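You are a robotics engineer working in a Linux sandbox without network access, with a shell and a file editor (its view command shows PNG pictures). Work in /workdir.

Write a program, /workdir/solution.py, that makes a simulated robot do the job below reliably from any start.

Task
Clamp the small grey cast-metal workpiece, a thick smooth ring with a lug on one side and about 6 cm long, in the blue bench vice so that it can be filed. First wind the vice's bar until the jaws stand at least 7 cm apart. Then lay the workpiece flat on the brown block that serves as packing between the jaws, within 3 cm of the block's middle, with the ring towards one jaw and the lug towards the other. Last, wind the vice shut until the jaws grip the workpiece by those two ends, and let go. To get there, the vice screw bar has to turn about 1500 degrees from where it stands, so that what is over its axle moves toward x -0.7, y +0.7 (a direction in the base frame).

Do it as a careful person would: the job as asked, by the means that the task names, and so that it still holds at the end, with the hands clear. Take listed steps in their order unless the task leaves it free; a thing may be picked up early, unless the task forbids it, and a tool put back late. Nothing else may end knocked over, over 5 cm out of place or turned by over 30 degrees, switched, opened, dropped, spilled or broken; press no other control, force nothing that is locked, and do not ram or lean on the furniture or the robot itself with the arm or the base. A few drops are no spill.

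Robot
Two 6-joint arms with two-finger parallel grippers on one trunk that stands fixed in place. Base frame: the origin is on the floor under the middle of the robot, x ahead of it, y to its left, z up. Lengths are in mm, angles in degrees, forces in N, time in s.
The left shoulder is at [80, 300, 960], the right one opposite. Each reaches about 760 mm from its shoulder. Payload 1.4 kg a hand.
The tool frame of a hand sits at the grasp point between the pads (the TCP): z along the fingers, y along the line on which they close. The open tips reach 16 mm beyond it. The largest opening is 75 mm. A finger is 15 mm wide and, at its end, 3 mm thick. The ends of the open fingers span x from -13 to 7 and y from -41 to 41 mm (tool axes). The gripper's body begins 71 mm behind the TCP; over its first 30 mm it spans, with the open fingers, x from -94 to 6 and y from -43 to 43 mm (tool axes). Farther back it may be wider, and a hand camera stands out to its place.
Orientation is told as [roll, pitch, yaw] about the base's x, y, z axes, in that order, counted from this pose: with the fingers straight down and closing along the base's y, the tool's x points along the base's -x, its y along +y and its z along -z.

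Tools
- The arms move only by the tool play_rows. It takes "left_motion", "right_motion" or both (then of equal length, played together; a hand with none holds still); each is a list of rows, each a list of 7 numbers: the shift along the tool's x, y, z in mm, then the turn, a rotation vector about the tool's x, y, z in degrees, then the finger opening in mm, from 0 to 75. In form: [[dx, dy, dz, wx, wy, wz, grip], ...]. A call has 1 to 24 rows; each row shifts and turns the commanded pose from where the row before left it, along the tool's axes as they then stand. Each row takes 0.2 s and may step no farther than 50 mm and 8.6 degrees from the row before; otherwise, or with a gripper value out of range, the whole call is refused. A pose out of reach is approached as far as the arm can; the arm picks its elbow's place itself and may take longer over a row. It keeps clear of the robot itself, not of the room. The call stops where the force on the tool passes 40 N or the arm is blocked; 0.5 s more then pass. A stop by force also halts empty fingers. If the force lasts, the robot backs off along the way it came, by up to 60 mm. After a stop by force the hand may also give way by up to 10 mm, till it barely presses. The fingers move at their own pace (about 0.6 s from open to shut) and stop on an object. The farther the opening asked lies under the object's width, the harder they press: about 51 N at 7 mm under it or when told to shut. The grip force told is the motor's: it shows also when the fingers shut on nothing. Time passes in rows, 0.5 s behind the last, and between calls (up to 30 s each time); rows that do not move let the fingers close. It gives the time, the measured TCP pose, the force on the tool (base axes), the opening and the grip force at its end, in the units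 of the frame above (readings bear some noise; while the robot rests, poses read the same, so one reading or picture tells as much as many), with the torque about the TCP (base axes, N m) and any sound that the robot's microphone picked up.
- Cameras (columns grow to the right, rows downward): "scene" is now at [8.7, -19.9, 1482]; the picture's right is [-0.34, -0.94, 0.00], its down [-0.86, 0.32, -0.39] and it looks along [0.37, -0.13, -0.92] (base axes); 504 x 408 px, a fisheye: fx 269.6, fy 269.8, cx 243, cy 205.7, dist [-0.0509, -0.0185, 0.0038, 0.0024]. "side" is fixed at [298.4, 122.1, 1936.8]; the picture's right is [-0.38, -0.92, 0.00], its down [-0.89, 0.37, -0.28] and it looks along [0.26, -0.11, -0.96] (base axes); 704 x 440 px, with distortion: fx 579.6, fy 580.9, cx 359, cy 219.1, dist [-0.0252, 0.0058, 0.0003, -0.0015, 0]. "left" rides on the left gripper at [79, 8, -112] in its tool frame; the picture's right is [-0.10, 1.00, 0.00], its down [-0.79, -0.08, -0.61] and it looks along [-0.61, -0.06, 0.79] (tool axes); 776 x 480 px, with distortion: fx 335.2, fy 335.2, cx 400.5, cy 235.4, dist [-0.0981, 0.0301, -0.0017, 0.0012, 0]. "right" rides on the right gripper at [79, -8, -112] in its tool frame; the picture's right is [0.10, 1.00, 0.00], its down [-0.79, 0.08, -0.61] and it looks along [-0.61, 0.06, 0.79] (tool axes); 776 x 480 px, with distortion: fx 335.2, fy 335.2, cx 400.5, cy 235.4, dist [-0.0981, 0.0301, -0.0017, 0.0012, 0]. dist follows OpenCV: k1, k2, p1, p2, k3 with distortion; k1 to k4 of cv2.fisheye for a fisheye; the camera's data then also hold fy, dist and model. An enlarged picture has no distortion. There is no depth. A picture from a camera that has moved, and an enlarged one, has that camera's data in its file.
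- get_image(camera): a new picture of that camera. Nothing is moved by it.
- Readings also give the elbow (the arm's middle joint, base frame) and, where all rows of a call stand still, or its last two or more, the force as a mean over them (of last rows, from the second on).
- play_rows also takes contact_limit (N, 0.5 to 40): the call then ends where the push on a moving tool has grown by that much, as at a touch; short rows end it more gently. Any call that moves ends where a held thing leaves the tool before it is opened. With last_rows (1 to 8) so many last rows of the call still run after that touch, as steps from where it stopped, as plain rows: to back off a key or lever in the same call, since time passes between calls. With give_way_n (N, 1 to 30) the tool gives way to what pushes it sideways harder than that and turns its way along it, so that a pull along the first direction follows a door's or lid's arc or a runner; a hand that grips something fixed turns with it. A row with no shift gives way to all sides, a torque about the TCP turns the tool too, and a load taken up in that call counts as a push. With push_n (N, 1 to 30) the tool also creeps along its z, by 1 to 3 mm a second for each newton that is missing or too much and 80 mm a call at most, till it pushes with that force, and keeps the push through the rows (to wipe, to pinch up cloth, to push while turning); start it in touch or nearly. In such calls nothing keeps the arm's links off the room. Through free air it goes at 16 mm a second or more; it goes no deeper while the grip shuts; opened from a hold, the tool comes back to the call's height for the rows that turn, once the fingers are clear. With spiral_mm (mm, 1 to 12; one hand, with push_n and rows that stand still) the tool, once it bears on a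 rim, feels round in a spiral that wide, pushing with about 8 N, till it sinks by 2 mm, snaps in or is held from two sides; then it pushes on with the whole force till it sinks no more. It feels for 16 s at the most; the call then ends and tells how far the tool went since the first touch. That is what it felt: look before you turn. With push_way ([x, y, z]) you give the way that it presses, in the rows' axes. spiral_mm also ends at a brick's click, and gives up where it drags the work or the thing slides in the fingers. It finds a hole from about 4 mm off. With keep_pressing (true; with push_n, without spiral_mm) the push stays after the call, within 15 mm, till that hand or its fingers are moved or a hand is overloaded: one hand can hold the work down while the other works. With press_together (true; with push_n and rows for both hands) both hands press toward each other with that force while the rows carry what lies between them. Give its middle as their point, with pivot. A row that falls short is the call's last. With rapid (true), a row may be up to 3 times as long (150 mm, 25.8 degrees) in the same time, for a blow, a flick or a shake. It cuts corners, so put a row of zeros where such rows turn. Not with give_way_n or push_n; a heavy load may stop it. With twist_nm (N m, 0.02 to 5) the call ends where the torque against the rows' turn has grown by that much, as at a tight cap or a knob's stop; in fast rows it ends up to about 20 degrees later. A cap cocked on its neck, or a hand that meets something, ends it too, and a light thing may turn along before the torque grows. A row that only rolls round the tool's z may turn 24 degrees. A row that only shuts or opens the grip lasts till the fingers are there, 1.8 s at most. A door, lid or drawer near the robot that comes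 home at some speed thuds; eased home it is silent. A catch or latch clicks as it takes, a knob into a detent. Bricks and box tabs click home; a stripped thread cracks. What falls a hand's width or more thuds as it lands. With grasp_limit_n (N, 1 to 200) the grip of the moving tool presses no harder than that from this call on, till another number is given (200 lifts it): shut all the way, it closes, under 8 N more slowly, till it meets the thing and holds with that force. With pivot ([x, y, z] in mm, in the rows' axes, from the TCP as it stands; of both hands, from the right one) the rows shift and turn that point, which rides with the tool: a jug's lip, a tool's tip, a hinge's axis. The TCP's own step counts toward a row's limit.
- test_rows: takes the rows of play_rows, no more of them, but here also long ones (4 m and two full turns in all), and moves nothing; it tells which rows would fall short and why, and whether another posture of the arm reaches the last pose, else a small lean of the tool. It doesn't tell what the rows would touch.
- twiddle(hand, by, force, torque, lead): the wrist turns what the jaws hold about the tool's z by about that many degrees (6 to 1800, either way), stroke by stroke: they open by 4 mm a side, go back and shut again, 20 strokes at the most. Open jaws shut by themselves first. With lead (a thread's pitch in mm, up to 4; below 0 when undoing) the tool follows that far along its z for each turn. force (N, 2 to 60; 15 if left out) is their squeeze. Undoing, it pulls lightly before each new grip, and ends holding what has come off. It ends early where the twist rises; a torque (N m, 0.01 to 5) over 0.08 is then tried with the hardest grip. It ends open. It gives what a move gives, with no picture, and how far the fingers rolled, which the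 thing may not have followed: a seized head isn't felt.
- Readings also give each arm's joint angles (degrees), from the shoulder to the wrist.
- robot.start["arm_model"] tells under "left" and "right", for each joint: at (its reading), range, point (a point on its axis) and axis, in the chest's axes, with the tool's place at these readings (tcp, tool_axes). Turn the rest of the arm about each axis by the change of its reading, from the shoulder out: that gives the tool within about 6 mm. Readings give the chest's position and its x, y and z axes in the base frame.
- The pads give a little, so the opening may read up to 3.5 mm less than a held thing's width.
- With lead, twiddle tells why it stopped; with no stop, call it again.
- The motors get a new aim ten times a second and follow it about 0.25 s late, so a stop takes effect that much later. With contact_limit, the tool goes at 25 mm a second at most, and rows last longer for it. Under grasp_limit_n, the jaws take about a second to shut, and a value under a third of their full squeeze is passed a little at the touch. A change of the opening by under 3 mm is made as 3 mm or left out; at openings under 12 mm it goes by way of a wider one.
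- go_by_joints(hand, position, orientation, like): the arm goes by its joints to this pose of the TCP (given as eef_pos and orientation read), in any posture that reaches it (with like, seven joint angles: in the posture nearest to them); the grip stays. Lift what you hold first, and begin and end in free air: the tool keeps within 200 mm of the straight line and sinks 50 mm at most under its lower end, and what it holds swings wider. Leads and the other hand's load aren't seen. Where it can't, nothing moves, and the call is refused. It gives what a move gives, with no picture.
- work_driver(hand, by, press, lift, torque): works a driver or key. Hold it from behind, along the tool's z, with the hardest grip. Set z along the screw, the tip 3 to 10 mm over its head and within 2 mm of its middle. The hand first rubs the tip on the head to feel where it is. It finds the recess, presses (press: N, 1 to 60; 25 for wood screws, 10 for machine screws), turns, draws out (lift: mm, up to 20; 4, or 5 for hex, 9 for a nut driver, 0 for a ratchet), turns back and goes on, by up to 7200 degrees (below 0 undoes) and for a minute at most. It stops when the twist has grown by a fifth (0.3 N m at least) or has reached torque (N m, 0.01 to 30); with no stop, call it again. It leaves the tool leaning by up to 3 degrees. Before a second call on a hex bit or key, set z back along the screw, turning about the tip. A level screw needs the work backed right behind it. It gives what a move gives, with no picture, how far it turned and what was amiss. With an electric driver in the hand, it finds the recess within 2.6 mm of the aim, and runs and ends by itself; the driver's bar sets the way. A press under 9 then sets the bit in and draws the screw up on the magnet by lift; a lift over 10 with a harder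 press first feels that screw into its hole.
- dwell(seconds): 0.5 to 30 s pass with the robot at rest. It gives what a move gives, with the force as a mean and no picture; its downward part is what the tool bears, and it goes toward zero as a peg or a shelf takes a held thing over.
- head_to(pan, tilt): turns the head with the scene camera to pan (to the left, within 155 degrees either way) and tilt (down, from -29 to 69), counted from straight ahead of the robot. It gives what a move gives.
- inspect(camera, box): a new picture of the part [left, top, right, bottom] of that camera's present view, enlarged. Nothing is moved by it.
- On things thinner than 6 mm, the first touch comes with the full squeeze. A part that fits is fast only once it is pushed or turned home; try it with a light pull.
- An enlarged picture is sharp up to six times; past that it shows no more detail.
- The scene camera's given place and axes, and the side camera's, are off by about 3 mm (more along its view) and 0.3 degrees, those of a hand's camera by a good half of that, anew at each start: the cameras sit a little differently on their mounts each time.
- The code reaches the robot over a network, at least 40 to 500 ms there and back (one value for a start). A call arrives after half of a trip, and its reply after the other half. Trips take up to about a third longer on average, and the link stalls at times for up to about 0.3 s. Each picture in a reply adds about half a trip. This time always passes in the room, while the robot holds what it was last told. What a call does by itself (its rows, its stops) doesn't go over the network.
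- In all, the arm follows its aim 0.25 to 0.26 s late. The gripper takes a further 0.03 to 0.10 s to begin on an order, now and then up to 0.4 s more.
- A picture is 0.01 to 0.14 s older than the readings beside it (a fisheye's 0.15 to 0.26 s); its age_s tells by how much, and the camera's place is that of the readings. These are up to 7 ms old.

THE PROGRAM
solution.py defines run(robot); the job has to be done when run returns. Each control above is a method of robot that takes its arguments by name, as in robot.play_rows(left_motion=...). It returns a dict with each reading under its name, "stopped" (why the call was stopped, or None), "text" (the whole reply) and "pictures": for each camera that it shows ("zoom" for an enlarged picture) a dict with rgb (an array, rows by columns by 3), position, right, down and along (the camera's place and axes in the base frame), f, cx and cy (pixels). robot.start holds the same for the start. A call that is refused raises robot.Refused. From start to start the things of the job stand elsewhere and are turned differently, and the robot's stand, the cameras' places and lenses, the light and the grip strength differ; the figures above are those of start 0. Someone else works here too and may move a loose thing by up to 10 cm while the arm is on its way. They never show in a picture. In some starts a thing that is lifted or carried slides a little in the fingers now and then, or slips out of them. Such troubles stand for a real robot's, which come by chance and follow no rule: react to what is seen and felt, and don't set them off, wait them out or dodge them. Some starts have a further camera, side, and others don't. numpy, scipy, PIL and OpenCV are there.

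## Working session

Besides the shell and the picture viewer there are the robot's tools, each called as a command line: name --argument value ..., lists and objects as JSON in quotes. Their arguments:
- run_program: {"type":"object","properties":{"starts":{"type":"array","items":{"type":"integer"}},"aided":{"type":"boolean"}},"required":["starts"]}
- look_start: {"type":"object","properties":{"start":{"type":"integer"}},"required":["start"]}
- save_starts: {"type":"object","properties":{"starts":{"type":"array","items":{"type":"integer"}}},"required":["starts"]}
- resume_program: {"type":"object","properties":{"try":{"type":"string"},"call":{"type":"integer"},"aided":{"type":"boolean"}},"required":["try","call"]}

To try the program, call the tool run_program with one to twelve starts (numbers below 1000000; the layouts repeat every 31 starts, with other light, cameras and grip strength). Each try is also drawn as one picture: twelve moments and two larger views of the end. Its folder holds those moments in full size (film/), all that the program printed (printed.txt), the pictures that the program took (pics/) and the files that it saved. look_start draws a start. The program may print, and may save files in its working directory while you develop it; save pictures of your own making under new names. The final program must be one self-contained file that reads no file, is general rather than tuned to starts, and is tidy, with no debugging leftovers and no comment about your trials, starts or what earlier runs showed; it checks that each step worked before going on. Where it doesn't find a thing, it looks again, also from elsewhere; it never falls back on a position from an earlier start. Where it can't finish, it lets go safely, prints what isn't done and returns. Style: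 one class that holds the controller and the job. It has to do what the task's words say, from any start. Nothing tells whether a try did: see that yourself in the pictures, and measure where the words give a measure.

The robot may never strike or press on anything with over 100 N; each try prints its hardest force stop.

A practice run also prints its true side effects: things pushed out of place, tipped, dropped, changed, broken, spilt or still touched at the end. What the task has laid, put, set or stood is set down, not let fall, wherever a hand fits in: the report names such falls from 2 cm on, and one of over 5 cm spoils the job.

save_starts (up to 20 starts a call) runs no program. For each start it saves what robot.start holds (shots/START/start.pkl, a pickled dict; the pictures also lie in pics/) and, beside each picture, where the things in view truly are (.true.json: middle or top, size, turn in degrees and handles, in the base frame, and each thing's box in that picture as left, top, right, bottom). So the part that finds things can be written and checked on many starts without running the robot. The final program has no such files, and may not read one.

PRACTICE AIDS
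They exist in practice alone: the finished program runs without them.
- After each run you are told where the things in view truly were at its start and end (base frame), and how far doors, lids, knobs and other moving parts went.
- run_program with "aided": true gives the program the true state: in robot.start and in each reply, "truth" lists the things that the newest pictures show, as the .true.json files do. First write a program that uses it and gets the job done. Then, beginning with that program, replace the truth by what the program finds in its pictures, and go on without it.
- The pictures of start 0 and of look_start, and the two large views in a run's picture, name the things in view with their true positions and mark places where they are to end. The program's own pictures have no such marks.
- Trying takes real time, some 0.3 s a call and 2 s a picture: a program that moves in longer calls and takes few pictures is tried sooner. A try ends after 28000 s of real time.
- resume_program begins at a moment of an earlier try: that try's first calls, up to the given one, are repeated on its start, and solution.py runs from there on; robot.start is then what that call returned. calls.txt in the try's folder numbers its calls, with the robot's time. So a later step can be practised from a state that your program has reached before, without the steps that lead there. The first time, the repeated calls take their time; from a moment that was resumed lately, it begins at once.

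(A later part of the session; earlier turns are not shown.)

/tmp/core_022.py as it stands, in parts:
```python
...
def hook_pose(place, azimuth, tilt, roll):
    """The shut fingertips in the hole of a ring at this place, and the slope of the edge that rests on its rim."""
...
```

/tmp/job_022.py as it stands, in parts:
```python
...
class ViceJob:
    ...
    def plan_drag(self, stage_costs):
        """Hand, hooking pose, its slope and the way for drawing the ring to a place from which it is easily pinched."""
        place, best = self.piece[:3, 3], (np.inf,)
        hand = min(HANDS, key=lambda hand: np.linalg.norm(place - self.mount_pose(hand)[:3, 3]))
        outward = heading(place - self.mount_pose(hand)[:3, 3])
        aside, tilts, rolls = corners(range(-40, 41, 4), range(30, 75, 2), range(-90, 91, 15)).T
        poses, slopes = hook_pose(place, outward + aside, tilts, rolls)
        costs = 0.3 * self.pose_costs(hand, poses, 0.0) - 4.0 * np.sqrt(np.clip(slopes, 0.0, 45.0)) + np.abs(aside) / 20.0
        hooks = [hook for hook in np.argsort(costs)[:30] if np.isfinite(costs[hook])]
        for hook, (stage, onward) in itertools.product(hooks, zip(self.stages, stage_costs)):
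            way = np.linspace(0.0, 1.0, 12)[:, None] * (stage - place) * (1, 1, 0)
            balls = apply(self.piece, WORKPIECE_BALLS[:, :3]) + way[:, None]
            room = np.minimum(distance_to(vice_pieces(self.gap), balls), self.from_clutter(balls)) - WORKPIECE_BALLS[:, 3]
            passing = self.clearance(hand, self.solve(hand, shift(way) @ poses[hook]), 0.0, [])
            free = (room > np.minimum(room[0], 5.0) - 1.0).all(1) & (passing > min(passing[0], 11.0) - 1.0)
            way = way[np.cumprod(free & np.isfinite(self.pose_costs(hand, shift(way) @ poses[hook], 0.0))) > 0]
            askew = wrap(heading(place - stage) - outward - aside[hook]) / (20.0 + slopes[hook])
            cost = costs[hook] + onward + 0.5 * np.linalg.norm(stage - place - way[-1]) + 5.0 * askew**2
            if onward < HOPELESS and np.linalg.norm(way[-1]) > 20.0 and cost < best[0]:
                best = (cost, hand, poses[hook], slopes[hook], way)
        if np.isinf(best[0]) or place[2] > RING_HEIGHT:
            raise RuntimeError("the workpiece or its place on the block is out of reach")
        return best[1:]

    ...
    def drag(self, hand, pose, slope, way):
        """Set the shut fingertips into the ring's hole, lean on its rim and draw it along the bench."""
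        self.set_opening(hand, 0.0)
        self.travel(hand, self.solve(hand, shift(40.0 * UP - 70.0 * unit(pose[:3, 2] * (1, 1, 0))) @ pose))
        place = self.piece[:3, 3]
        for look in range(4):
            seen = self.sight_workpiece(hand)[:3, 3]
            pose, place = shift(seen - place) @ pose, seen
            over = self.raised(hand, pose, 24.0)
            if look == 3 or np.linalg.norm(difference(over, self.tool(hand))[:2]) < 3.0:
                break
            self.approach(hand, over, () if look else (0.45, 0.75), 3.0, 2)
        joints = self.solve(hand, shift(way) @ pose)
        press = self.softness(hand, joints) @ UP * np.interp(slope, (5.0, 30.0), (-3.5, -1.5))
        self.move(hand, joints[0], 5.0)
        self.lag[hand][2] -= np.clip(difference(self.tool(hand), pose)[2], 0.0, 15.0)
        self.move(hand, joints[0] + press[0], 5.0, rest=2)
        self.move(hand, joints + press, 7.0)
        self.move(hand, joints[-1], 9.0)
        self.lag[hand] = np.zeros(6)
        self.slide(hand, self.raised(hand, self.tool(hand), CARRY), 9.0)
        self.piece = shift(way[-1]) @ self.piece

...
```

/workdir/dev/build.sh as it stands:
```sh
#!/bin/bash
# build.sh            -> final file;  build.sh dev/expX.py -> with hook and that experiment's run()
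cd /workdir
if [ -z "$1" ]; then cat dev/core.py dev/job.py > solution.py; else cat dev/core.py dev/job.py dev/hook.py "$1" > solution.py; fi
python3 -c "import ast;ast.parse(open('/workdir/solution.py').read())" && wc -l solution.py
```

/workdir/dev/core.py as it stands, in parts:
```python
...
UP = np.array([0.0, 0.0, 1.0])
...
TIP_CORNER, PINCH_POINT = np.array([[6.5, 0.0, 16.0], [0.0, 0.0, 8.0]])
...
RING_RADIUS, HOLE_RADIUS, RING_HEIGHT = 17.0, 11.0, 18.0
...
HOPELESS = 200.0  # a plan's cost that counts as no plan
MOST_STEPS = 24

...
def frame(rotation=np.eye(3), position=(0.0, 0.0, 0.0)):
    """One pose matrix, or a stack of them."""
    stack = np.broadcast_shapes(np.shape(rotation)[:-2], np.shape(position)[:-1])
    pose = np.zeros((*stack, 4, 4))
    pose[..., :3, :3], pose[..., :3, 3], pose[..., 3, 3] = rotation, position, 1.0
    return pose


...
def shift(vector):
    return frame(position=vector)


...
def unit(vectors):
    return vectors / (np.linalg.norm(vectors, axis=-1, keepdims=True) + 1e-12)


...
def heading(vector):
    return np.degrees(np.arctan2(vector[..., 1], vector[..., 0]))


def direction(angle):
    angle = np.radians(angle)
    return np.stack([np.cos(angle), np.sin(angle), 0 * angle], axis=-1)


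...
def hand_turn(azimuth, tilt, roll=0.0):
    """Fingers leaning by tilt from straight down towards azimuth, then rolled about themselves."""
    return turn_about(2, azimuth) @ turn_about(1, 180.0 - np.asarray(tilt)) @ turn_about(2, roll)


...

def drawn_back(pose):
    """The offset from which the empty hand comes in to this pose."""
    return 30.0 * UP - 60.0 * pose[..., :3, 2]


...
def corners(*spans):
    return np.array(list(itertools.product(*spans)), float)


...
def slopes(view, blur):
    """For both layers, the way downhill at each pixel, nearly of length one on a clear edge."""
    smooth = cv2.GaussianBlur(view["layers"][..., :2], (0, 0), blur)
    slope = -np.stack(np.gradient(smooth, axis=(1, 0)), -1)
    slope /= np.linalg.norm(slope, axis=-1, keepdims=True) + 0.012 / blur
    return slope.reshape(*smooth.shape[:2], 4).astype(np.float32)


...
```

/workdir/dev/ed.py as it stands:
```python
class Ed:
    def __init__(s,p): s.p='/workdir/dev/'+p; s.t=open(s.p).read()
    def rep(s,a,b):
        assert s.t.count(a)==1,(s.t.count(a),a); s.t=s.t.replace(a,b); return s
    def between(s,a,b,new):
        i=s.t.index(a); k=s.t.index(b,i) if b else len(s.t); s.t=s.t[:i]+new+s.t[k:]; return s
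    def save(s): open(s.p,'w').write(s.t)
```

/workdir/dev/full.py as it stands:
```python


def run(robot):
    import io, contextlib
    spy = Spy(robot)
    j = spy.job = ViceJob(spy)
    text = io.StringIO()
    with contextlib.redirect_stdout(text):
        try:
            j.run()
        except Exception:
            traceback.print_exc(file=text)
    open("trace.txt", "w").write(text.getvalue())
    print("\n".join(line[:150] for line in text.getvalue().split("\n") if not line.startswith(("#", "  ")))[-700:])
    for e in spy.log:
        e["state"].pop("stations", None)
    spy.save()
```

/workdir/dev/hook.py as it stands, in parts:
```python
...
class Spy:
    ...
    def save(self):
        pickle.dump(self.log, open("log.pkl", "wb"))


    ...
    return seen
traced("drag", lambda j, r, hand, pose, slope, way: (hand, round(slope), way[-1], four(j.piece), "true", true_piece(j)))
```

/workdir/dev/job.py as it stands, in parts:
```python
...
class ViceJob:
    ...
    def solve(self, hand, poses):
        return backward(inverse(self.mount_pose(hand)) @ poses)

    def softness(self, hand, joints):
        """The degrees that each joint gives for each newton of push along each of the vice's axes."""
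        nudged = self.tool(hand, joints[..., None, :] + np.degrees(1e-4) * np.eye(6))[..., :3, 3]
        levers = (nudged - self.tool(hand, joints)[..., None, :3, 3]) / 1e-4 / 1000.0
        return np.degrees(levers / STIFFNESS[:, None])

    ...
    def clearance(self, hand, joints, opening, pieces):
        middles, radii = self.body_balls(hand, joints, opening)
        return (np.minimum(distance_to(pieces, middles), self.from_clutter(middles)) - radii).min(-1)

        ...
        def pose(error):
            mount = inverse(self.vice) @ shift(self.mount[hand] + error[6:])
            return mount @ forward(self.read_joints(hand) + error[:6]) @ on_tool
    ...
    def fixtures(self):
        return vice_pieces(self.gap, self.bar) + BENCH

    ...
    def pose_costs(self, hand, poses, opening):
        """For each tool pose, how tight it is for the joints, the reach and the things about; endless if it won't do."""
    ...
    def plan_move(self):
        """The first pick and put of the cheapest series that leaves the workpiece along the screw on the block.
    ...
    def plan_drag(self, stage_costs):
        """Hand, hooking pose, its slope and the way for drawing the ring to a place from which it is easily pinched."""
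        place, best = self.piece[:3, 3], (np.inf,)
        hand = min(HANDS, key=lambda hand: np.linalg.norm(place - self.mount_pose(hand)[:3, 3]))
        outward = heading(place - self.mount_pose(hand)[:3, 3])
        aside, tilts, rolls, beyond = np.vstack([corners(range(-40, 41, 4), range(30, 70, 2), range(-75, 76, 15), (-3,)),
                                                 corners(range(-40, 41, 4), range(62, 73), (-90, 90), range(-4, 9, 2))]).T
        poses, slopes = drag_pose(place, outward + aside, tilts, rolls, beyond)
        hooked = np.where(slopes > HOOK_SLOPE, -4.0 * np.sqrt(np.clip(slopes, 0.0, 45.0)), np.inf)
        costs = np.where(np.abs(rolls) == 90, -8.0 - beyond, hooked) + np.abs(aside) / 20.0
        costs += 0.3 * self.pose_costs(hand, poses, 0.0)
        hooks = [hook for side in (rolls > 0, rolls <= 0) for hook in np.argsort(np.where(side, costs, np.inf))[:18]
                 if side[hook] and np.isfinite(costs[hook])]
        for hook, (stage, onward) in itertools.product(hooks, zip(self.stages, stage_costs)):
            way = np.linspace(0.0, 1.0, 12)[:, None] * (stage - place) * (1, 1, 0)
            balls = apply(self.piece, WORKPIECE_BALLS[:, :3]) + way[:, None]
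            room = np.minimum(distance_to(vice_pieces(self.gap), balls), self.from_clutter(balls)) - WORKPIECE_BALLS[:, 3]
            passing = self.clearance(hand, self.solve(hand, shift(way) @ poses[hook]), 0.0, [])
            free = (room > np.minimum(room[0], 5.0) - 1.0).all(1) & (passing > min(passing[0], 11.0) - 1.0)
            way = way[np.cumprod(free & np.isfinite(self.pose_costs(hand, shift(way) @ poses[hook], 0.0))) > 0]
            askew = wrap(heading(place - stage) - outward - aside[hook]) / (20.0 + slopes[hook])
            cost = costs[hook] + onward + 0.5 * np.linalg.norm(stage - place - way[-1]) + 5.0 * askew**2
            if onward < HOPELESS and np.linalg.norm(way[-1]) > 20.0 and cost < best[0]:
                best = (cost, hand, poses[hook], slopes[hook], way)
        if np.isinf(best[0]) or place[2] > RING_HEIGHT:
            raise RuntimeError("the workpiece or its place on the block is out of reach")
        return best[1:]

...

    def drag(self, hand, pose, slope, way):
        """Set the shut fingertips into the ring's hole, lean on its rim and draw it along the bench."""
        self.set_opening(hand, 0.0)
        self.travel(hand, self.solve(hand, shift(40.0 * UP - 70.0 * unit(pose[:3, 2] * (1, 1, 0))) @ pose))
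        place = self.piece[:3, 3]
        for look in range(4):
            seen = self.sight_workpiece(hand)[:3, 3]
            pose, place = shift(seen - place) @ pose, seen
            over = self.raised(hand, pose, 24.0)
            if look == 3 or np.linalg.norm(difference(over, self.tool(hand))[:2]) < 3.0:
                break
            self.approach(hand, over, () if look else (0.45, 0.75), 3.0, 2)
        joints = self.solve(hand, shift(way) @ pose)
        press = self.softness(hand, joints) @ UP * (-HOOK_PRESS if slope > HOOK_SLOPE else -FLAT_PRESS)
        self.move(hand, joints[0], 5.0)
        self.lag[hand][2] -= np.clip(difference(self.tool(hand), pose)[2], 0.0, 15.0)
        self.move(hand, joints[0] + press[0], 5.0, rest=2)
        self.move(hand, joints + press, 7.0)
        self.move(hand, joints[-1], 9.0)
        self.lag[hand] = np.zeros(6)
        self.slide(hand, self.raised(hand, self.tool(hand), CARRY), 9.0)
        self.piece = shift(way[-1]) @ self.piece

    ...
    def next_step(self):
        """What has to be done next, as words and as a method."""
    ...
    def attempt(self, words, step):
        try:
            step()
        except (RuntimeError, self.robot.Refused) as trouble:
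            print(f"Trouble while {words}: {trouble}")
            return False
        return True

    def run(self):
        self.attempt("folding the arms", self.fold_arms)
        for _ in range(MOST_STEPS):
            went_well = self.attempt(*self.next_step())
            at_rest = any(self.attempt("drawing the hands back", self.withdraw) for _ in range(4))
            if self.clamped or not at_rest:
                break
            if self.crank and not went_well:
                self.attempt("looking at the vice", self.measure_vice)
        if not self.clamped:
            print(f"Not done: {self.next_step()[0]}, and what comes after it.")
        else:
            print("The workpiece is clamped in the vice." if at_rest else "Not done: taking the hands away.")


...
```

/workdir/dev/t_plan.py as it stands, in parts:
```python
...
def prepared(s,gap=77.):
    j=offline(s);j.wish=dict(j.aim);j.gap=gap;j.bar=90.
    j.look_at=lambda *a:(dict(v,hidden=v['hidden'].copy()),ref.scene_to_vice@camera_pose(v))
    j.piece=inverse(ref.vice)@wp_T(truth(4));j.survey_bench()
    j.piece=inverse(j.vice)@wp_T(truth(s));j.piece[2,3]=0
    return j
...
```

```bash
cd /workdir/dev; export OMP_NUM_THREADS=1; cp /tmp/job_022.py job.py; cp /tmp/core_022.py core.py; python - <<'E'
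from ed import Ed
c=Ed('core.py')
c.rep('''# Dragging: how far short of the ring's middle the fingertips go into its hole.
HOOK_SHORT = 3.0
''','''# Dragging: how far short of the ring's middle the fingertips go into its hole, and how hard (N) they lean on its rim.
HOOK_SHORT, HOOK_PRESS = 3.0, 1.9
''')
c.save()
j=Ed('job.py')
j.rep('range(30, 75, 2), range(-90, 91, 15)).T\n        poses, slopes','range(30, 75, 2), range(-75, 76, 15)).T\n        poses, slopes')
j.rep('''        hooks = [hook for hook in np.argsort(costs)[:30] if np.isfinite(costs[hook])]
''','''        sides = [np.where(side, costs, np.inf) for side in (rolls > 0, rolls <= 0)]
        hooks = [hook for side in sides for hook in np.argsort(side)[:20] if np.isfinite(side[hook])]
''')
j.rep('best = (cost, hand, poses[hook], slopes[hook], way)','best = (cost, hand, poses[hook], way)')
j.rep('def drag(self, hand, pose, slope, way):','def drag(self, hand, pose, way):')
j.rep('"""Hand, hooking pose, its slope and the way for','"""Hand, hooking pose and way for')
j.rep('self.softness(hand, joints) @ UP * np.interp(slope, (5.0, 30.0), (-3.5, -1.5))','self.softness(hand, joints) @ UP * -HOOK_PRESS')
j.save()
h=Ed('hook.py')
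h.rep('lambda j, r, hand, pose, slope, way: (hand, round(slope), way[-1],','lambda j, r, hand, pose, way: (hand, "tilt %.0f roll %.0f" % (np.degrees(np.arccos(-pose[2, 2])), np.degrees(np.arctan2(abs(pose[2, 1]), abs(pose[2, 0])))), way[-1],')
h.save()
E
cat > t_drag.py <<'E'
from t_plan import *
np.set_printoptions(precision=1,suppress=True,linewidth=200)
def one(j,s):
    r=j.plan_move();print(s,j.piece[:3,3],'cost %.0f'%r[3],end='')
    if np.isfinite(r[3]): print();return None
    t=time.time()
    try: hand,pose,way=j.plan_drag(r[4])
    except RuntimeError as e: print(e);return None
    print('   ',hand,'az %.0f tilt %.0f'%(heading(pose[:3,2]),np.degrees(np.arccos(-pose[2,2]))),'x',pose[:3,0],'way',way[-1],'%.0f'%heading(-way[-1]),'%.1f'%j.clearance(hand,j.solve(hand,pose),0,j.fixtures()),'%.1fs'%(time.time()-t))
    return way
if sys.argv[1:]==['line']:
    j=prepared(5)
    for x in (179,177,175,168,161,154,147,140,130,120):
      for y in (203,211):
        j.piece[:2,3]=x,y;one(j,5)
else:
  for s in [int(a) for a in sys.argv[1:]] or (4,5,16,17,20,21,23,25):
    j=prepared(s)
    for k in range(4):
        way=one(j,s)
        if way is None: break
        j.piece=shift(way[-1])@j.piece
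E
python t_drag.py 4 5 & python t_drag.py line > /tmp/line.txt; wait; cat /tmp/line.txt
```

```text
4 [215.7 163.4   0. ] cost inf    left az -23 tilt 72 x [ 0.3  0.9 -0.2] way [-157.7   32.6    0. ] -12 5.2 0.6s
4 [ 58. 196.   0.] cost 27
5 [175.7 208.8   0. ] cost inf    left az 12 tilt 72 x [ 0.1 -1.  -0.2] way [-25.   -9.6   0. ] 21 5.2 0.6s
5 [150.7 199.2   0. ] cost inf    left az -1 tilt 64 x [-0.2 -0.9 -0.4] way [-124.7    0.8    0. ] -0 16.0 2.3s
5 [ 26. 200.   0.] cost 41
5 [179. 203.   0.] cost infthe workpiece or its place on the block is out of reach
5 [179. 211.   0.] cost inf    left az -28 tilt 72 x [ 0.4  0.9 -0.2] way [-17.6 -10.    0. ] 30 5.2 0.3s
5 [177. 203.   0.] cost inf    left az 4 tilt 72 x [-0.  -1.  -0.2] way [-24.2 -12.5   0. ] 27 5.2 0.2s
5 [177. 211.   0.] cost inf    left az -4 tilt 72 x [-0.1 -1.  -0.2] way [-21.5 -10.6   0. ] 26 5.2 0.5s
5 [175. 203.   0.] cost inf    left az -20 tilt 72 x [ 0.3  0.9 -0.2] way [-93. -47.   0.] 27 5.2 0.5s
5 [175. 211.   0.] cost inf    left az -8 tilt 72 x [-0.2 -0.9 -0.2] way [-24.9 -10.    0. ] 22 4.1 0.9s
5 [168. 203.   0.] cost inf    left az -12 tilt 72 x [ 0.1  1.  -0.2] way [-142.   -3.    0.] 1 5.2 2.1s
5 [168. 211.   0.] cost inf    left az -12 tilt 72 x [ 0.1  1.  -0.2] way [-136.  -33.    0.] 14 5.2 2.2s
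5 [161. 203.   0.] cost inf    left az -13 tilt 68 x [ 0.1  1.  -0.2] way [-135.   -3.    0.] 1 10.8 2.3s
5 [161. 211.   0.] cost inf    left az -16 tilt 68 x [ 0.1  0.9 -0.5] way [-135.  -11.    0.] 5 7.1 2.3s
5 [154. 203.   0.] cost inf    left az 3 tilt 66 x [-0.2 -0.9 -0.5] way [-128.   -3.    0.] 1 17.0 2.2s
5 [154. 211.   0.] cost inf    left az 4 tilt 66 x [-0.1 -0.9 -0.5] way [-128.  -11.    0.] 5 12.3 2.2s
5 [147. 203.   0.] cost inf    left az 3 tilt 64 x [-0.2 -0.9 -0.4] way [-121.   -3.    0.] 1 18.9 2.3s
5 [147. 211.   0.] cost inf    left az 4 tilt 62 x [-0.2 -0.9 -0.4] way [-121.  -11.    0.] 5 15.9 2.3s
5 [140. 203.   0.] cost inf    left az 3 tilt 62 x [-0.2 -0.9 -0.4] way [-114.   -3.    0.] 2 17.6 2.3s
5 [140. 211.   0.] cost inf    left az -12 tilt 64 x [-0.2  0.8 -0.6] way [-114.  -11.    0.] 6 12.2 2.3s
5 [130. 203.   0.] cost inf    left az -1 tilt 66 x [-0.4  0.  -0.9] way [-104.   -3.    0.] 2 4.6 2.3s
5 [130. 211.   0.] cost inf    left az -4 tilt 64 x [-0.4  0.  -0.9] way [-104.  -11.    0.] 6 4.2 2.3s
5 [120. 203.   0.] cost inf    left az -9 tilt 62 x [-0.5  0.1 -0.9] way [-94.  -3.   0.] 2 12.2 2.3s
5 [120. 211.   0.] cost inf    left az -9 tilt 62 x [-0.5  0.1 -0.9] way [-94. -11.   0.] 7 12.6 2.3s
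```

```bash
cd /workdir/dev; export OMP_NUM_THREADS=1; python - <<'E'
from ed import Ed
c=Ed('core.py')
c.between('def hook_pose(','def drawn_back(','''def hook_pose(place, azimuth, tilt, roll, short):
    """The shut fingertips in the hole of a ring at this place, and the slope of the edge that rests on its rim."""
    rotation, side = hand_turn(azimuth, tilt, roll), -np.sign(roll)[..., None] * np.eye(3)[1]
    rise = (rotation[..., 2, :] * unit(side / 3.0 - UP)).sum(-1)
    depth = np.clip(0.8 * rise * (HOLE_RADIUS - short), 0.0, None)
    tip = place - short[..., None] * direction(azimuth) + np.multiply.outer(RING_HEIGHT - depth, UP)
    return frame(rotation, tip - (rotation @ (TIP_CORNER + 3.0 * side)[..., None])[..., 0]), np.degrees(np.arcsin(rise))


''')
c.rep('HOOK_SHORT, HOOK_PRESS = 3.0, 1.9','HOOK_SHORTS, HOOK_PRESS = (3.0, 5.5), 1.9')
c.save()
j=Ed('job.py')
j.between('        aside, tilts, rolls = corners(range(-40, 41, 4)','        sides = [np.where','''        aside, tilts, rolls, shorts = corners(range(-40, 41, 4), range(30, 73, 2), range(-75, 76, 15), HOOK_SHORTS).T
        poses, slopes = hook_pose(place, outward + aside, tilts, rolls, shorts)
        costs = 0.3 * self.pose_costs(hand, poses, 0.0) - 4.0 * np.sqrt(np.clip(slopes, 0.0, 45.0))
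        costs += np.abs(aside) / 20.0 + 1.5 * shorts
''')
j.save()
E
python t_drag.py > /tmp/a.txt & python t_drag.py line > /tmp/line.txt; wait; cat /tmp/a.txt; head -10 /tmp/line.txt; cd ..; dev/build.sh dev/full.py
```

```text
4 [215.7 163.4   0. ] cost inf    left az -23 tilt 72 x [ 0.3  0.9 -0.2] way [-157.7   32.6    0. ] -12 5.2 1.4s
4 [ 58. 196.   0.] cost 27
5 [175.7 208.8   0. ] cost inf    left az 0 tilt 72 x [-0.2 -0.9 -0.5] way [-36.3 -11.2   0. ] 17 5.4 1.9s
5 [139.4 197.6   0. ] cost inf    left az -1 tilt 62 x [-0.3 -0.9 -0.4] way [-113.4    2.4    0. ] -1 17.2 2.5s
5 [ 26. 200.   0.] cost 41
16 [118.2 233.    0. ] cost inf    left az -4 tilt 56 x [-0.6  0.  -0.8] way [-60.2 -57.    0. ] 43 16.3 2.7s
16 [ 58. 176.   0.] cost 48
17 [192.6 127.2   0. ] cost inf    left az -52 tilt 58 x [-0.3  0.4 -0.8] way [-26.9  16.    0. ] -31 6.9 2.7s
17 [165.7 143.2   0. ] cost 61
20 [ 41.2 130.1   0. ] cost inf    right az 0 tilt 48 x [-0.7 -0.  -0.7] way [-19.2  73.9   0. ] -75 10.9 2.9s
20 [ 22. 204.   0.] cost 24
21 [171.9 218.8   0. ] cost inf    left az -13 tilt 52 x [-0.6  0.1 -0.8] way [-95.9  -8.8   0. ] 5 7.4 2.9s
21 [ 76. 210.   0.] cost 40
23 [ 98.9 102.8   0. ] cost inf    left az -31 tilt 50 x [-0.6  0.3 -0.8] way [-52.9  91.2   0. ] -60 16.2 2.9s
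23 [ 46. 194.   0.] cost 24
25 [142.9 218.1   0. ] cost 45
5 [179. 203.   0.] cost inf    left az 8 tilt 72 x [ 0.1 -1.  -0.2] way [-25.6  -8.5   0. ] 18 5.2 0.4s
5 [179. 211.   0.] cost inf    left az -4 tilt 72 x [-0.1 -1.  -0.2] way [-22.1 -10.6   0. ] 26 5.2 0.7s
5 [177. 203.   0.] cost inf    left az 8 tilt 72 x [ 0.  -1.  -0.2] way [-21.5  -8.5   0. ] 21 5.2 0.7s
5 [177. 211.   0.] cost inf    left az -16 tilt 72 x [ 0.2  1.  -0.2] way [-95. -55.   0.] 30 5.2 1.6s
5 [175. 203.   0.] cost inf    left az -16 tilt 72 x [ 0.2  0.9 -0.2] way [-137.  -47.    0.] 19 5.2 1.6s
5 [175. 211.   0.] cost inf    left az 4 tilt 72 x [-0.1 -0.9 -0.5] way [-34.6  -4.6   0. ] 8 5.4 2.5s
5 [168. 203.   0.] cost inf    left az -12 tilt 70 x [ 0.1  1.  -0.2] way [-142.   -3.    0.] 1 8.1 2.7s
5 [168. 211.   0.] cost inf    left az 4 tilt 70 x [-0.1 -0.9 -0.5] way [-32.7  -4.6   0. ] 8 10.1 2.6s
5 [161. 203.   0.] cost inf    left az -13 tilt 68 x [ 0.1  1.  -0.2] way [-135.   -3.    0.] 1 10.8 2.6s
5 [161. 211.   0.] cost inf    left az -16 tilt 68 x [ 0.1  0.9 -0.5] way [-135.  -11.    0.] 5 7.1 2.5s
1655 solution.py
```

```bash
cd /workdir/dev; python - <<'E'
from ed import Ed
j=Ed('job.py')
j.between('''        for _ in range(MOST_STEPS):''','''        if not self.clamped:
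            print(f"Not done''','''        failures = 0
        for _ in range(MOST_STEPS):
            failures = 0 if self.attempt(*self.next_step()) else failures + 1
            at_rest = any(self.attempt("drawing the hands back", self.withdraw) for _ in range(4))
            if self.clamped or not at_rest or failures == MOST_FAILURES:
                break
            if self.crank and failures:
                self.attempt("looking at the vice", self.measure_vice)
''')
j.save()
c=Ed('core.py')
c.rep('MOST_STEPS = 24','MOST_STEPS, MOST_FAILURES = 30, 6  # in all, and in a row')
c.save()
E
cd ..; dev/build.sh dev/full.py
```

```text
1656 solution.py
```

run_program --starts '[253,284,315,252,200,201,202,203,204,205,206,207]'

```text
start 253: the program ran to its end; ended at 256 s after 178 calls; force stops 0; side effects: none; picture: runs/027_start253/film.png
truly, at the start (base frame, mm): vice screw bar middle [525.0, -70.0, 914.0], turned to 3000.0 degrees (shut 0.0, open 200.0); cast alloy bracket middle [818.0, 130.0, 877.0], turned 62.0 degrees; sanding block middle [622.0, -70.0, 945.0], turned -90.0 degrees; front wheel axle middle [680.0, 259.0, 878.0], turned 0.0 degrees; vice jaw middle [600.0, -70.0, 938.0], slid to 50.0 (shut 0.0, open 80.0); axle nut middle [680.0, 167.0, 878.0], turned 0.0 degrees; greasy drive sprocket middle [740.0, 260.0, 873.0], turned -90.0 degrees
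truly, at the end (base frame, mm): vice screw bar middle [516.0, -70.0, 914.0], turned to 3533.0 degrees (shut 0.0, open 200.0); cast alloy bracket middle [619.0, -57.0, 969.0], turned 0.0 degrees; sanding block middle [613.0, -70.0, 945.0], turned -90.0 degrees; vice jaw middle [591.0, -70.0, 938.0], slid to 58.9 (shut 0.0, open 80.0)
truly, parts that move: vice screw bar turns from 0 (shut) to 200 (open) degrees: 3000 at the start, 3000 to 4484.5 on the way, 3533 at the end; vice jaw slides from 0 (shut) to 80 (open) mm: 50 at the start, 50 to 74.7 on the way, 58.9 at the end; kitchen scale tare button slides from 0 (shut) to 2 (open) mm: -0 at the start, -0 to -0 on the way, -0 at the end; bench grinder switch turns from -7 (shut) to 7 (open) degrees: -7 at the start, -7 to -7 on the way, -7 at the end; bench grinder wheels turns from 0 (shut) to 180 (open) degrees: 0 at the start, 0 to 0 on the way, 0 at the end
The workpiece is clamped in the vice.

start 284: the program ran to its end; ended at 333 s after 205 calls; force stops 0; side effects: none; picture: runs/027_start284/film.png
truly, at the start (base frame, mm): vice screw bar middle [525.0, -70.0, 914.0], turned to 3000.0 degrees (shut 0.0, open 200.0); cast alloy bracket middle [818.0, 130.0, 877.0], turned 62.0 degrees; sanding block middle [622.0, -70.0, 945.0], turned -90.0 degrees; front wheel axle middle [680.0, 259.0, 878.0], turned 0.0 degrees; vice jaw middle [600.0, -70.0, 938.0], slid to 50.0 (shut 0.0, open 80.0); axle nut middle [680.0, 167.0, 878.0], turned 0.0 degrees; greasy drive sprocket middle [740.0, 260.0, 873.0], turned -90.0 degrees
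truly, at the end (base frame, mm): vice screw bar middle [516.0, -70.0, 914.0], turned to 3533.1 degrees (shut 0.0, open 200.0); cast alloy bracket middle [619.0, -51.0, 969.0], turned 0.0 degrees; sanding block middle [613.0, -70.0, 945.0], turned -88.0 degrees
truly, parts that move: vice screw bar turns from 0 (shut) to 200 (open) degrees: 3000 at the start, 3000 to 4485.5 on the way, 3533.1 at the end; vice jaw slides from 0 (shut) to 80 (open) mm: 50 at the start, 50 to 74.8 on the way, 58.9 at the end; kitchen scale tare button slides from 0 (shut) to 2 (open) mm: -0 at the start, -0 to -0 on the way, -0 at the end; bench grinder switch turns from -7 (shut) to 7 (open) degrees: -7 at the start, -7 to -7 on the way, -7 at the end; bench grinder wheels turns from 0 (shut) to 180 (open) degrees: 0 at the start, 0 to 0 on the way, 0 at the end
The workpiece is clamped in the vice.

start 315: the program ran to its end; ended at 338 s after 246 calls; force stops 0; side effects: none; picture: runs/027_start315/film.png
truly, at the start (base frame, mm): vice screw bar middle [525.0, -70.0, 914.0], turned to 3000.0 degrees (shut 0.0, open 200.0); cast alloy bracket middle [818.0, 130.0, 877.0], turned 62.0 degrees; sanding block middle [622.0, -70.0, 945.0], turned -90.0 degrees; front wheel axle middle [680.0, 259.0, 878.0], turned 0.0 degrees; axle nut middle [680.0, 167.0, 878.0], turned 0.0 degrees; vice jaw middle [600.0, -70.0, 938.0], slid to 50.0 (shut 0.0, open 80.0); greasy drive sprocket middle [740.0, 260.0, 873.0], turned -90.0 degrees
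truly, at the end (base frame, mm): vice screw bar middle [516.0, -70.0, 914.0], turned to 3533.2 degrees (shut 0.0, open 200.0); cast alloy bracket middle [619.0, -62.0, 969.0], turned 0.0 degrees; sanding block middle [613.0, -70.0, 945.0], turned -88.0 degrees
truly, parts that move: vice screw bar turns from 0 (shut) to 200 (open) degrees: 3000 at the start, 3000 to 4483.6 on the way, 3533.2 at the end; vice jaw slides from 0 (shut) to 80 (open) mm: 50 at the start, 50 to 74.7 on the way, 58.9 at the end; kitchen scale tare button slides from 0 (shut) to 2 (open) mm: -0 at the start, -0 to -0 on the way, -0 at the end; bench grinder switch turns from -7 (shut) to 7 (open) degrees: -7 at the start, -7 to -7 on the way, -7 at the end; bench grinder wheels turns from 0 (shut) to 180 (open) degrees: 0 at the start, 0 to 0 on the way, 0 at the end
The workpiece is clamped in the vice.

start 252: the program ran to its end; ended at 213 s after 142 calls; force stops 0; side effects: none; picture: runs/027_start252/film.png
truly, at the start (base frame, mm): vice screw bar middle [475.0, -70.0, 914.0], turned to 3000.0 degrees (shut 0.0, open 200.0); cast alloy bracket middle [806.0, 86.0, 877.0], turned 48.0 degrees; sanding block middle [572.0, -70.0, 945.0], turned -90.0 degrees; front wheel axle middle [630.0, 259.0, 878.0], turned 0.0 degrees; axle nut middle [630.0, 167.0, 878.0], turned 0.0 degrees; vice jaw middle [550.0, -70.0, 938.0], slid to 50.0 (shut 0.0, open 80.0); greasy drive sprocket middle [690.0, 260.0, 873.0], turned -90.0 degrees
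truly, at the end (base frame, mm): vice screw bar middle [466.0, -70.0, 914.0], turned to 3532.7 degrees (shut 0.0, open 200.0); cast alloy bracket middle [569.0, -73.0, 969.0], turned 0.0 degrees; sanding block middle [563.0, -70.0, 945.0], turned -90.0 degrees; front wheel axle middle [630.0, 259.0, 878.0], turned 0.0 degrees; vice jaw middle [541.0, -70.0, 938.0], slid to 58.9 (shut 0.0, open 80.0); axle nut middle [630.0, 167.0, 878.0], turned 0.0 degrees
truly, parts that move: vice screw bar turns from 0 (shut) to 200 (open) degrees: 3000 at the start, 3000 to 4485.6 on the way, 3532.7 at the end; vice jaw slides from 0 (shut) to 80 (open) mm: 50 at the start, 50 to 74.8 on the way, 58.9 at the end; kitchen scale tare button slides from 0 (shut) to 2 (open) mm: -0 at the start, -0 to -0 on the way, -0 at the end; bench grinder switch turns from -7 (shut) to 7 (open) degrees: -7 at the start, -7 to -7 on the way, -7 at the end; bench grinder wheels turns from 0 (shut) to 180 (open) degrees: 0 at the start, 0 to 0 on the way, 0 at the end
The workpiece is clamped in the vice.

start 200: the program ran to its end; ended at 194 s after 134 calls; force stops 0; side effects: none; picture: runs/027_start200/film.png
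truly, at the start (base frame, mm): vice screw bar middle [425.0, -70.0, 914.0], turned to 3000.0 degrees (shut 0.0, open 200.0); cast alloy bracket middle [682.0, 100.0, 877.0], turned -56.0 degrees; sanding block middle [522.0, -70.0, 945.0], turned -90.0 degrees; front wheel axle middle [580.0, 259.0, 878.0], turned 0.0 degrees; axle nut middle [580.0, 167.0, 878.0], turned 0.0 degrees; greasy drive sprocket middle [640.0, 260.0, 873.0], turned -90.0 degrees; vice jaw middle [500.0, -70.0, 938.0], slid to 50.0 (shut 0.0, open 80.0); kitchen scale tare button middle [794.0, 215.0, 887.0], slid to -0.0 (shut 0.0, open 2.0); red sorting tray middle [770.0, -470.0, 978.0], turned -90.0 degrees
truly, at the end (base frame, mm): vice screw bar middle [416.0, -70.0, 914.0], turned to 3532.7 degrees (shut 0.0, open 200.0); cast alloy bracket middle [519.0, -72.0, 969.0], turned 0.0 degrees; sanding block middle [513.0, -70.0, 945.0], turned -90.0 degrees; front wheel axle middle [580.0, 259.0, 878.0], turned 0.0 degrees; axle nut middle [580.0, 167.0, 878.0], turned 0.0 degrees; greasy drive sprocket middle [640.0, 260.0, 873.0], turned -90.0 degrees; vice jaw middle [491.0, -70.0, 938.0], slid to 58.9 (shut 0.0, open 80.0)
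truly, parts that move: vice screw bar turns from 0 (shut) to 200 (open) degrees: 3000 at the start, 3000 to 4488.9 on the way, 3532.7 at the end; vice jaw slides from 0 (shut) to 80 (open) mm: 50 at the start, 50 to 74.8 on the way, 58.9 at the end; kitchen scale tare button slides from 0 (shut) to 2 (open) mm: -0 at the start, -0 to -0 on the way, -0 at the end; bench grinder switch turns from -7 (shut) to 7 (open) degrees: -7 at the start, -7 to -7 on the way, -7 at the end; bench grinder wheels turns from 0 (shut) to 180 (open) degrees: 0 at the start, 0 to 0 on the way, 0 at the end
The workpiece is clamped in the vice.

start 201: the program ran to its end; ended at 195 s after 115 calls; force stops 0; side effects: none; picture: runs/027_start201/film.png
truly, at the start (base frame, mm): vice screw bar middle [421.0, 180.0, 914.0], turned to 3000.0 degrees (shut 0.0, open 200.0); cast alloy bracket middle [536.0, 477.0, 877.0], turned 97.0 degrees; sanding block middle [489.0, 249.0, 945.0], turned -45.0 degrees; axle nut middle [363.0, 457.0, 878.0], turned 45.0 degrees; vice jaw middle [473.0, 233.0, 938.0], slid to 50.0 (shut 0.0, open 80.0); front wheel axle middle [298.0, 523.0, 878.0], turned 45.0 degrees; greasy drive sprocket middle [339.0, 566.0, 873.0], turned -45.0 degrees; kitchen scale tare button middle [480.0, 643.0, 887.0], slid to -0.0 (shut 0.0, open 2.0)
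truly, at the end (base frame, mm): vice screw bar middle [414.0, 174.0, 914.0], turned to 3532.2 degrees (shut 0.0, open 200.0); cast alloy bracket middle [488.0, 245.0, 969.0], turned 45.0 degrees; sanding block middle [483.0, 243.0, 945.0], turned -45.0 degrees; front wheel axle middle [298.0, 523.0, 878.0], turned 45.0 degrees; axle nut middle [363.0, 457.0, 878.0], turned 45.0 degrees; greasy drive sprocket middle [339.0, 566.0, 873.0], turned -45.0 degrees; kitchen scale tare button middle [480.0, 643.0, 887.0], slid to -0.0 (shut 0.0, open 2.0); vice jaw middle [467.0, 227.0, 938.0], slid to 58.9 (shut 0.0, open 80.0)
truly, parts that move: vice screw bar turns from 0 (shut) to 200 (open) degrees: 3000 at the start, 3000 to 4498.3 on the way, 3532.2 at the end; vice jaw slides from 0 (shut) to 80 (open) mm: 50 at the start, 50 to 75 on the way, 58.9 at the end; kitchen scale tare button slides from 0 (shut) to 2 (open) mm: -0 at the start, -0 to -0 on the way, -0 at the end; bench grinder switch turns from -7 (shut) to 7 (open) degrees: -7 at the start, -7 to -7 on the way, -7 at the end; bench grinder wheels turns from 0 (shut) to 180 (open) degrees: 0 at the start, 0 to 0 on the way, 0 at the end
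The workpiece is clamped in the vice.

start 202: the program ran to its end; ended at 287 s after 162 calls; force stops 0; side effects: none; picture: runs/027_start202/film.png
truly, at the start (base frame, mm): vice screw bar middle [475.0, -170.0, 914.0], turned to 3000.0 degrees (shut 0.0, open 200.0); cast alloy bracket middle [715.0, 73.0, 877.0], turned -89.0 degrees; sanding block middle [572.0, -170.0, 945.0], turned -90.0 degrees; vice jaw middle [550.0, -170.0, 938.0], slid to 50.0 (shut 0.0, open 80.0); front wheel axle middle [630.0, 159.0, 878.0], turned 0.0 degrees; greasy drive sprocket middle [690.0, 160.0, 873.0], turned -90.0 degrees; axle nut middle [630.0, 67.0, 878.0], turned 0.0 degrees
truly, at the end (base frame, mm): vice screw bar middle [465.0, -170.0, 914.0], turned to 3562.7 degrees (shut 0.0, open 200.0); cast alloy bracket middle [568.0, -174.0, 969.0], turned -6.0 degrees; sanding block middle [562.0, -170.0, 945.0], turned -90.0 degrees
truly, parts that move: vice screw bar turns from 0 (shut) to 200 (open) degrees: 3000 at the start, 3000 to 4488.6 on the way, 3562.7 at the end; vice jaw slides from 0 (shut) to 80 (open) mm: 50 at the start, 50 to 74.8 on the way, 59.4 at the end; kitchen scale tare button slides from 0 (shut) to 2 (open) mm: -0 at the start, -0 to -0 on the way, -0 at the end; bench grinder switch turns from -7 (shut) to 7 (open) degrees: -7 at the start, -7 to -7 on the way, -7 at the end
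The workpiece is clamped in the vice.

start 203: the program ran to its end; ended at 256 s after 182 calls; force stops 0; side effects: none; picture: runs/027_start203/film.png
truly, at the start (base frame, mm): vice screw bar middle [633.0, -103.0, 914.0], turned to 3000.0 degrees (shut 0.0, open 200.0); cast alloy bracket middle [755.0, 211.0, 877.0], turned -7.0 degrees; sanding block middle [701.0, -34.0, 945.0], turned -45.0 degrees; front wheel axle middle [510.0, 240.0, 878.0], turned 45.0 degrees; greasy drive sprocket middle [552.0, 283.0, 873.0], turned -45.0 degrees; axle nut middle [575.0, 175.0, 878.0], turned 45.0 degrees; kitchen scale tare button middle [692.0, 360.0, 887.0], slid to -0.0 (shut 0.0, open 2.0); round engine cover middle [536.0, 627.0, 877.0], turned -25.0 degrees; kitchen scale middle [714.0, 460.0, 877.0], turned -45.0 degrees; vice jaw middle [686.0, -50.0, 938.0], slid to 50.0 (shut 0.0, open 80.0)
truly, at the end (base frame, mm): vice screw bar middle [626.0, -109.0, 914.0], turned to 3533.0 degrees (shut 0.0, open 200.0); cast alloy bracket middle [694.0, -31.0, 969.0], turned 45.0 degrees; sanding block middle [695.0, -40.0, 945.0], turned -45.0 degrees; front wheel axle middle [510.0, 240.0, 878.0], turned 45.0 degrees; greasy drive sprocket middle [552.0, 283.0, 873.0], turned -45.0 degrees; axle nut middle [575.0, 175.0, 878.0], turned 45.0 degrees; round engine cover middle [536.0, 627.0, 877.0], turned -25.0 degrees
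truly, parts that move: vice screw bar turns from 0 (shut) to 200 (open) degrees: 3000 at the start, 3000 to 4487.9 on the way, 3533 at the end; kitchen scale tare button slides from 0 (shut) to 2 (open) mm: -0 at the start, -0 to -0 on the way, -0 at the end; vice jaw slides from 0 (shut) to 80 (open) mm: 50 at the start, 50 to 74.8 on the way, 58.9 at the end; bench grinder switch turns from -7 (shut) to 7 (open) degrees: -7 at the start, -7 to -7 on the way, -7 at the end; bench grinder wheels turns from 0 (shut) to 180 (open) degrees: 0 at the start, 0 to 0 on the way, 0 at the end
The workpiece is clamped in the vice.

start 204: the program ran to its end; ended at 342 s after 198 calls; force stops 0; side effects: none; picture: runs/027_start204/film.png
truly, at the start (base frame, mm): vice screw bar middle [525.0, -70.0, 914.0], turned to 3000.0 degrees (shut 0.0, open 200.0); cast alloy bracket middle [751.0, 131.0, 877.0], turned -178.0 degrees; sanding block middle [622.0, -70.0, 945.0], turned -90.0 degrees; front wheel axle middle [680.0, 259.0, 878.0], turned 0.0 degrees; axle nut middle [680.0, 167.0, 878.0], turned 0.0 degrees; vice jaw middle [600.0, -70.0, 938.0], slid to 50.0 (shut 0.0, open 80.0); greasy drive sprocket middle [740.0, 260.0, 873.0], turned -90.0 degrees
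truly, at the end (base frame, mm): vice screw bar middle [500.0, -70.0, 914.0], turned to 4490.7 degrees (shut 0.0, open 200.0); cast alloy bracket middle [601.0, -53.0, 969.0], turned -145.0 degrees; sanding block middle [597.0, -69.0, 945.0], turned -89.0 degrees; vice jaw middle [575.0, -70.0, 938.0], slid to 74.8 (shut 0.0, open 80.0)
truly, parts that move: vice screw bar turns from 0 (shut) to 200 (open) degrees: 3000 at the start, 3000 to 4490.7 on the way, 4490.7 at the end; vice jaw slides from 0 (shut) to 80 (open) mm: 50 at the start, 50 to 74.8 on the way, 74.8 at the end; kitchen scale tare button slides from 0 (shut) to 2 (open) mm: -0 at the start, -0 to -0 on the way, -0 at the end; bench grinder switch turns from -7 (shut) to 7 (open) degrees: -7 at the start, -7 to -7 on the way, -7 at the end
Trouble while laying the workpiece on the block: the workpiece or its place on the block is out of reach
Trouble while laying the workpiece on the block: the workpiece or its place on the block is out of reach
Trouble while laying the workpiece on the block: the workpiece or its place on the block is out of reach
Trouble while laying the workpiece on the block: the workpiece or its place on the block is out of reach
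Trouble while laying the workpiece on the block: the workpiece or its place on the block is out of reach
Trouble while laying the workpiece on the block: the workpiece or its place on the block is out of reach
Not done: laying the workpiece on the block, and what comes after it.

start 205: the program ran to its end; ended at 183 s after 113 calls; force stops 0; side effects: none; picture: runs/027_start205/film.png
truly, at the start (base frame, mm): vice screw bar middle [421.0, 180.0, 914.0], turned to 3000.0 degrees (shut 0.0, open 200.0); cast alloy bracket middle [527.0, 523.0, 877.0], turned 26.0 degrees; sanding block middle [489.0, 249.0, 945.0], turned -45.0 degrees; axle nut middle [363.0, 457.0, 878.0], turned 45.0 degrees; vice jaw middle [473.0, 233.0, 938.0], slid to 50.0 (shut 0.0, open 80.0); front wheel axle middle [298.0, 523.0, 878.0], turned 45.0 degrees; greasy drive sprocket middle [339.0, 566.0, 873.0], turned -45.0 degrees; kitchen scale tare button middle [480.0, 643.0, 887.0], slid to -0.0 (shut 0.0, open 2.0)
truly, at the end (base frame, mm): vice screw bar middle [414.0, 174.0, 914.0], turned to 3533.2 degrees (shut 0.0, open 200.0); cast alloy bracket middle [486.0, 247.0, 969.0], turned 45.0 degrees; sanding block middle [484.0, 242.0, 945.0], turned -45.0 degrees; front wheel axle middle [298.0, 523.0, 878.0], turned 45.0 degrees; axle nut middle [363.0, 457.0, 878.0], turned 45.0 degrees; greasy drive sprocket middle [339.0, 566.0, 873.0], turned -45.0 degrees; kitchen scale tare button middle [480.0, 643.0, 887.0], slid to -0.0 (shut 0.0, open 2.0); vice jaw middle [467.0, 227.0, 938.0], slid to 58.9 (shut 0.0, open 80.0)
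truly, parts that move: vice screw bar turns from 0 (shut) to 200 (open) degrees: 3000 at the start, 3000 to 4503.5 on the way, 3533.2 at the end; vice jaw slides from 0 (shut) to 80 (open) mm: 50 at the start, 50 to 75.1 on the way, 58.9 at the end; kitchen scale tare button slides from 0 (shut) to 2 (open) mm: -0 at the start, -0 to -0 on the way, -0 at the end; bench grinder switch turns from -7 (shut) to 7 (open) degrees: -7 at the start, -7 to -7 on the way, -7 at the end; bench grinder wheels turns from 0 (shut) to 180 (open) degrees: 0 at the start, 0 to 0 on the way, 0 at the end
The workpiece is clamped in the vice.

start 206: the program ran to its end; ended at 236 s after 133 calls; force stops 0; side effects: none; picture: runs/027_start206/film.png
truly, at the start (base frame, mm): vice screw bar middle [475.0, -170.0, 914.0], turned to 3000.0 degrees (shut 0.0, open 200.0); cast alloy bracket middle [634.0, -49.0, 877.0], turned 65.0 degrees; sanding block middle [572.0, -170.0, 945.0], turned -90.0 degrees; vice jaw middle [550.0, -170.0, 938.0], slid to 50.0 (shut 0.0, open 80.0); front wheel axle middle [630.0, 159.0, 878.0], turned 0.0 degrees; greasy drive sprocket middle [690.0, 160.0, 873.0], turned -90.0 degrees; axle nut middle [630.0, 67.0, 878.0], turned 0.0 degrees
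truly, at the end (base frame, mm): vice screw bar middle [466.0, -170.0, 914.0], turned to 3533.1 degrees (shut 0.0, open 200.0); cast alloy bracket middle [569.0, -186.0, 969.0], turned 0.0 degrees; sanding block middle [563.0, -171.0, 945.0], turned -91.0 degrees; front wheel axle middle [630.0, 159.0, 878.0], turned 0.0 degrees
truly, parts that move: vice screw bar turns from 0 (shut) to 200 (open) degrees: 3000 at the start, 3000 to 4494.7 on the way, 3533.1 at the end; vice jaw slides from 0 (shut) to 80 (open) mm: 50 at the start, 50 to 74.9 on the way, 58.9 at the end; kitchen scale tare button slides from 0 (shut) to 2 (open) mm: -0 at the start, -0 to -0 on the way, -0 at the end; bench grinder switch turns from -7 (shut) to 7 (open) degrees: -7 at the start, -7 to -7 on the way, -7 at the end
The workpiece is clamped in the vice.

start 207: the program ran to its end; ended at 240 s after 167 calls; force stops 0; side effects: none; picture: runs/027_start207/film.png
truly, at the start (base frame, mm): vice screw bar middle [425.0, -120.0, 914.0], turned to 3000.0 degrees (shut 0.0, open 200.0); cast alloy bracket middle [717.0, 89.0, 877.0], turned 79.0 degrees; sanding block middle [522.0, -120.0, 945.0], turned -90.0 degrees; front wheel axle middle [580.0, 209.0, 878.0], turned 0.0 degrees; vice jaw middle [500.0, -120.0, 938.0], slid to 50.0 (shut 0.0, open 80.0); axle nut middle [580.0, 117.0, 878.0], turned 0.0 degrees; greasy drive sprocket middle [640.0, 210.0, 873.0], turned -90.0 degrees; kitchen scale tare button middle [794.0, 165.0, 887.0], slid to -0.0 (shut 0.0, open 2.0); red sorting tray middle [770.0, -520.0, 978.0], turned -90.0 degrees
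truly, at the end (base frame, mm): vice screw bar middle [416.0, -120.0, 914.0], turned to 3532.3 degrees (shut 0.0, open 200.0); cast alloy bracket middle [518.0, -121.0, 969.0], turned -180.0 degrees; sanding block middle [513.0, -120.0, 945.0], turned -90.0 degrees; front wheel axle middle [580.0, 209.0, 878.0], turned 0.0 degrees; axle nut middle [580.0, 117.0, 878.0], turned 0.0 degrees; vice jaw middle [491.0, -120.0, 938.0], slid to 58.9 (shut 0.0, open 80.0)
truly, parts that move: vice screw bar turns from 0 (shut) to 200 (open) degrees: 3000 at the start, 3000 to 4488.5 on the way, 3532.3 at the end; vice jaw slides from 0 (shut) to 80 (open) mm: 50 at the start, 50 to 74.8 on the way, 58.9 at the end; kitchen scale tare button slides from 0 (shut) to 2 (open) mm: -0 at the start, -0 to -0 on the way, -0 at the end; bench grinder switch turns from -7 (shut) to 7 (open) degrees: -7 at the start, -7 to -7 on the way, -7 at the end; bench grinder wheels turns from 0 (shut) to 180 (open) degrees: 0 at the start, 0 to 0 on the way, 0 at the end
The workpiece is clamped in the vice.
```

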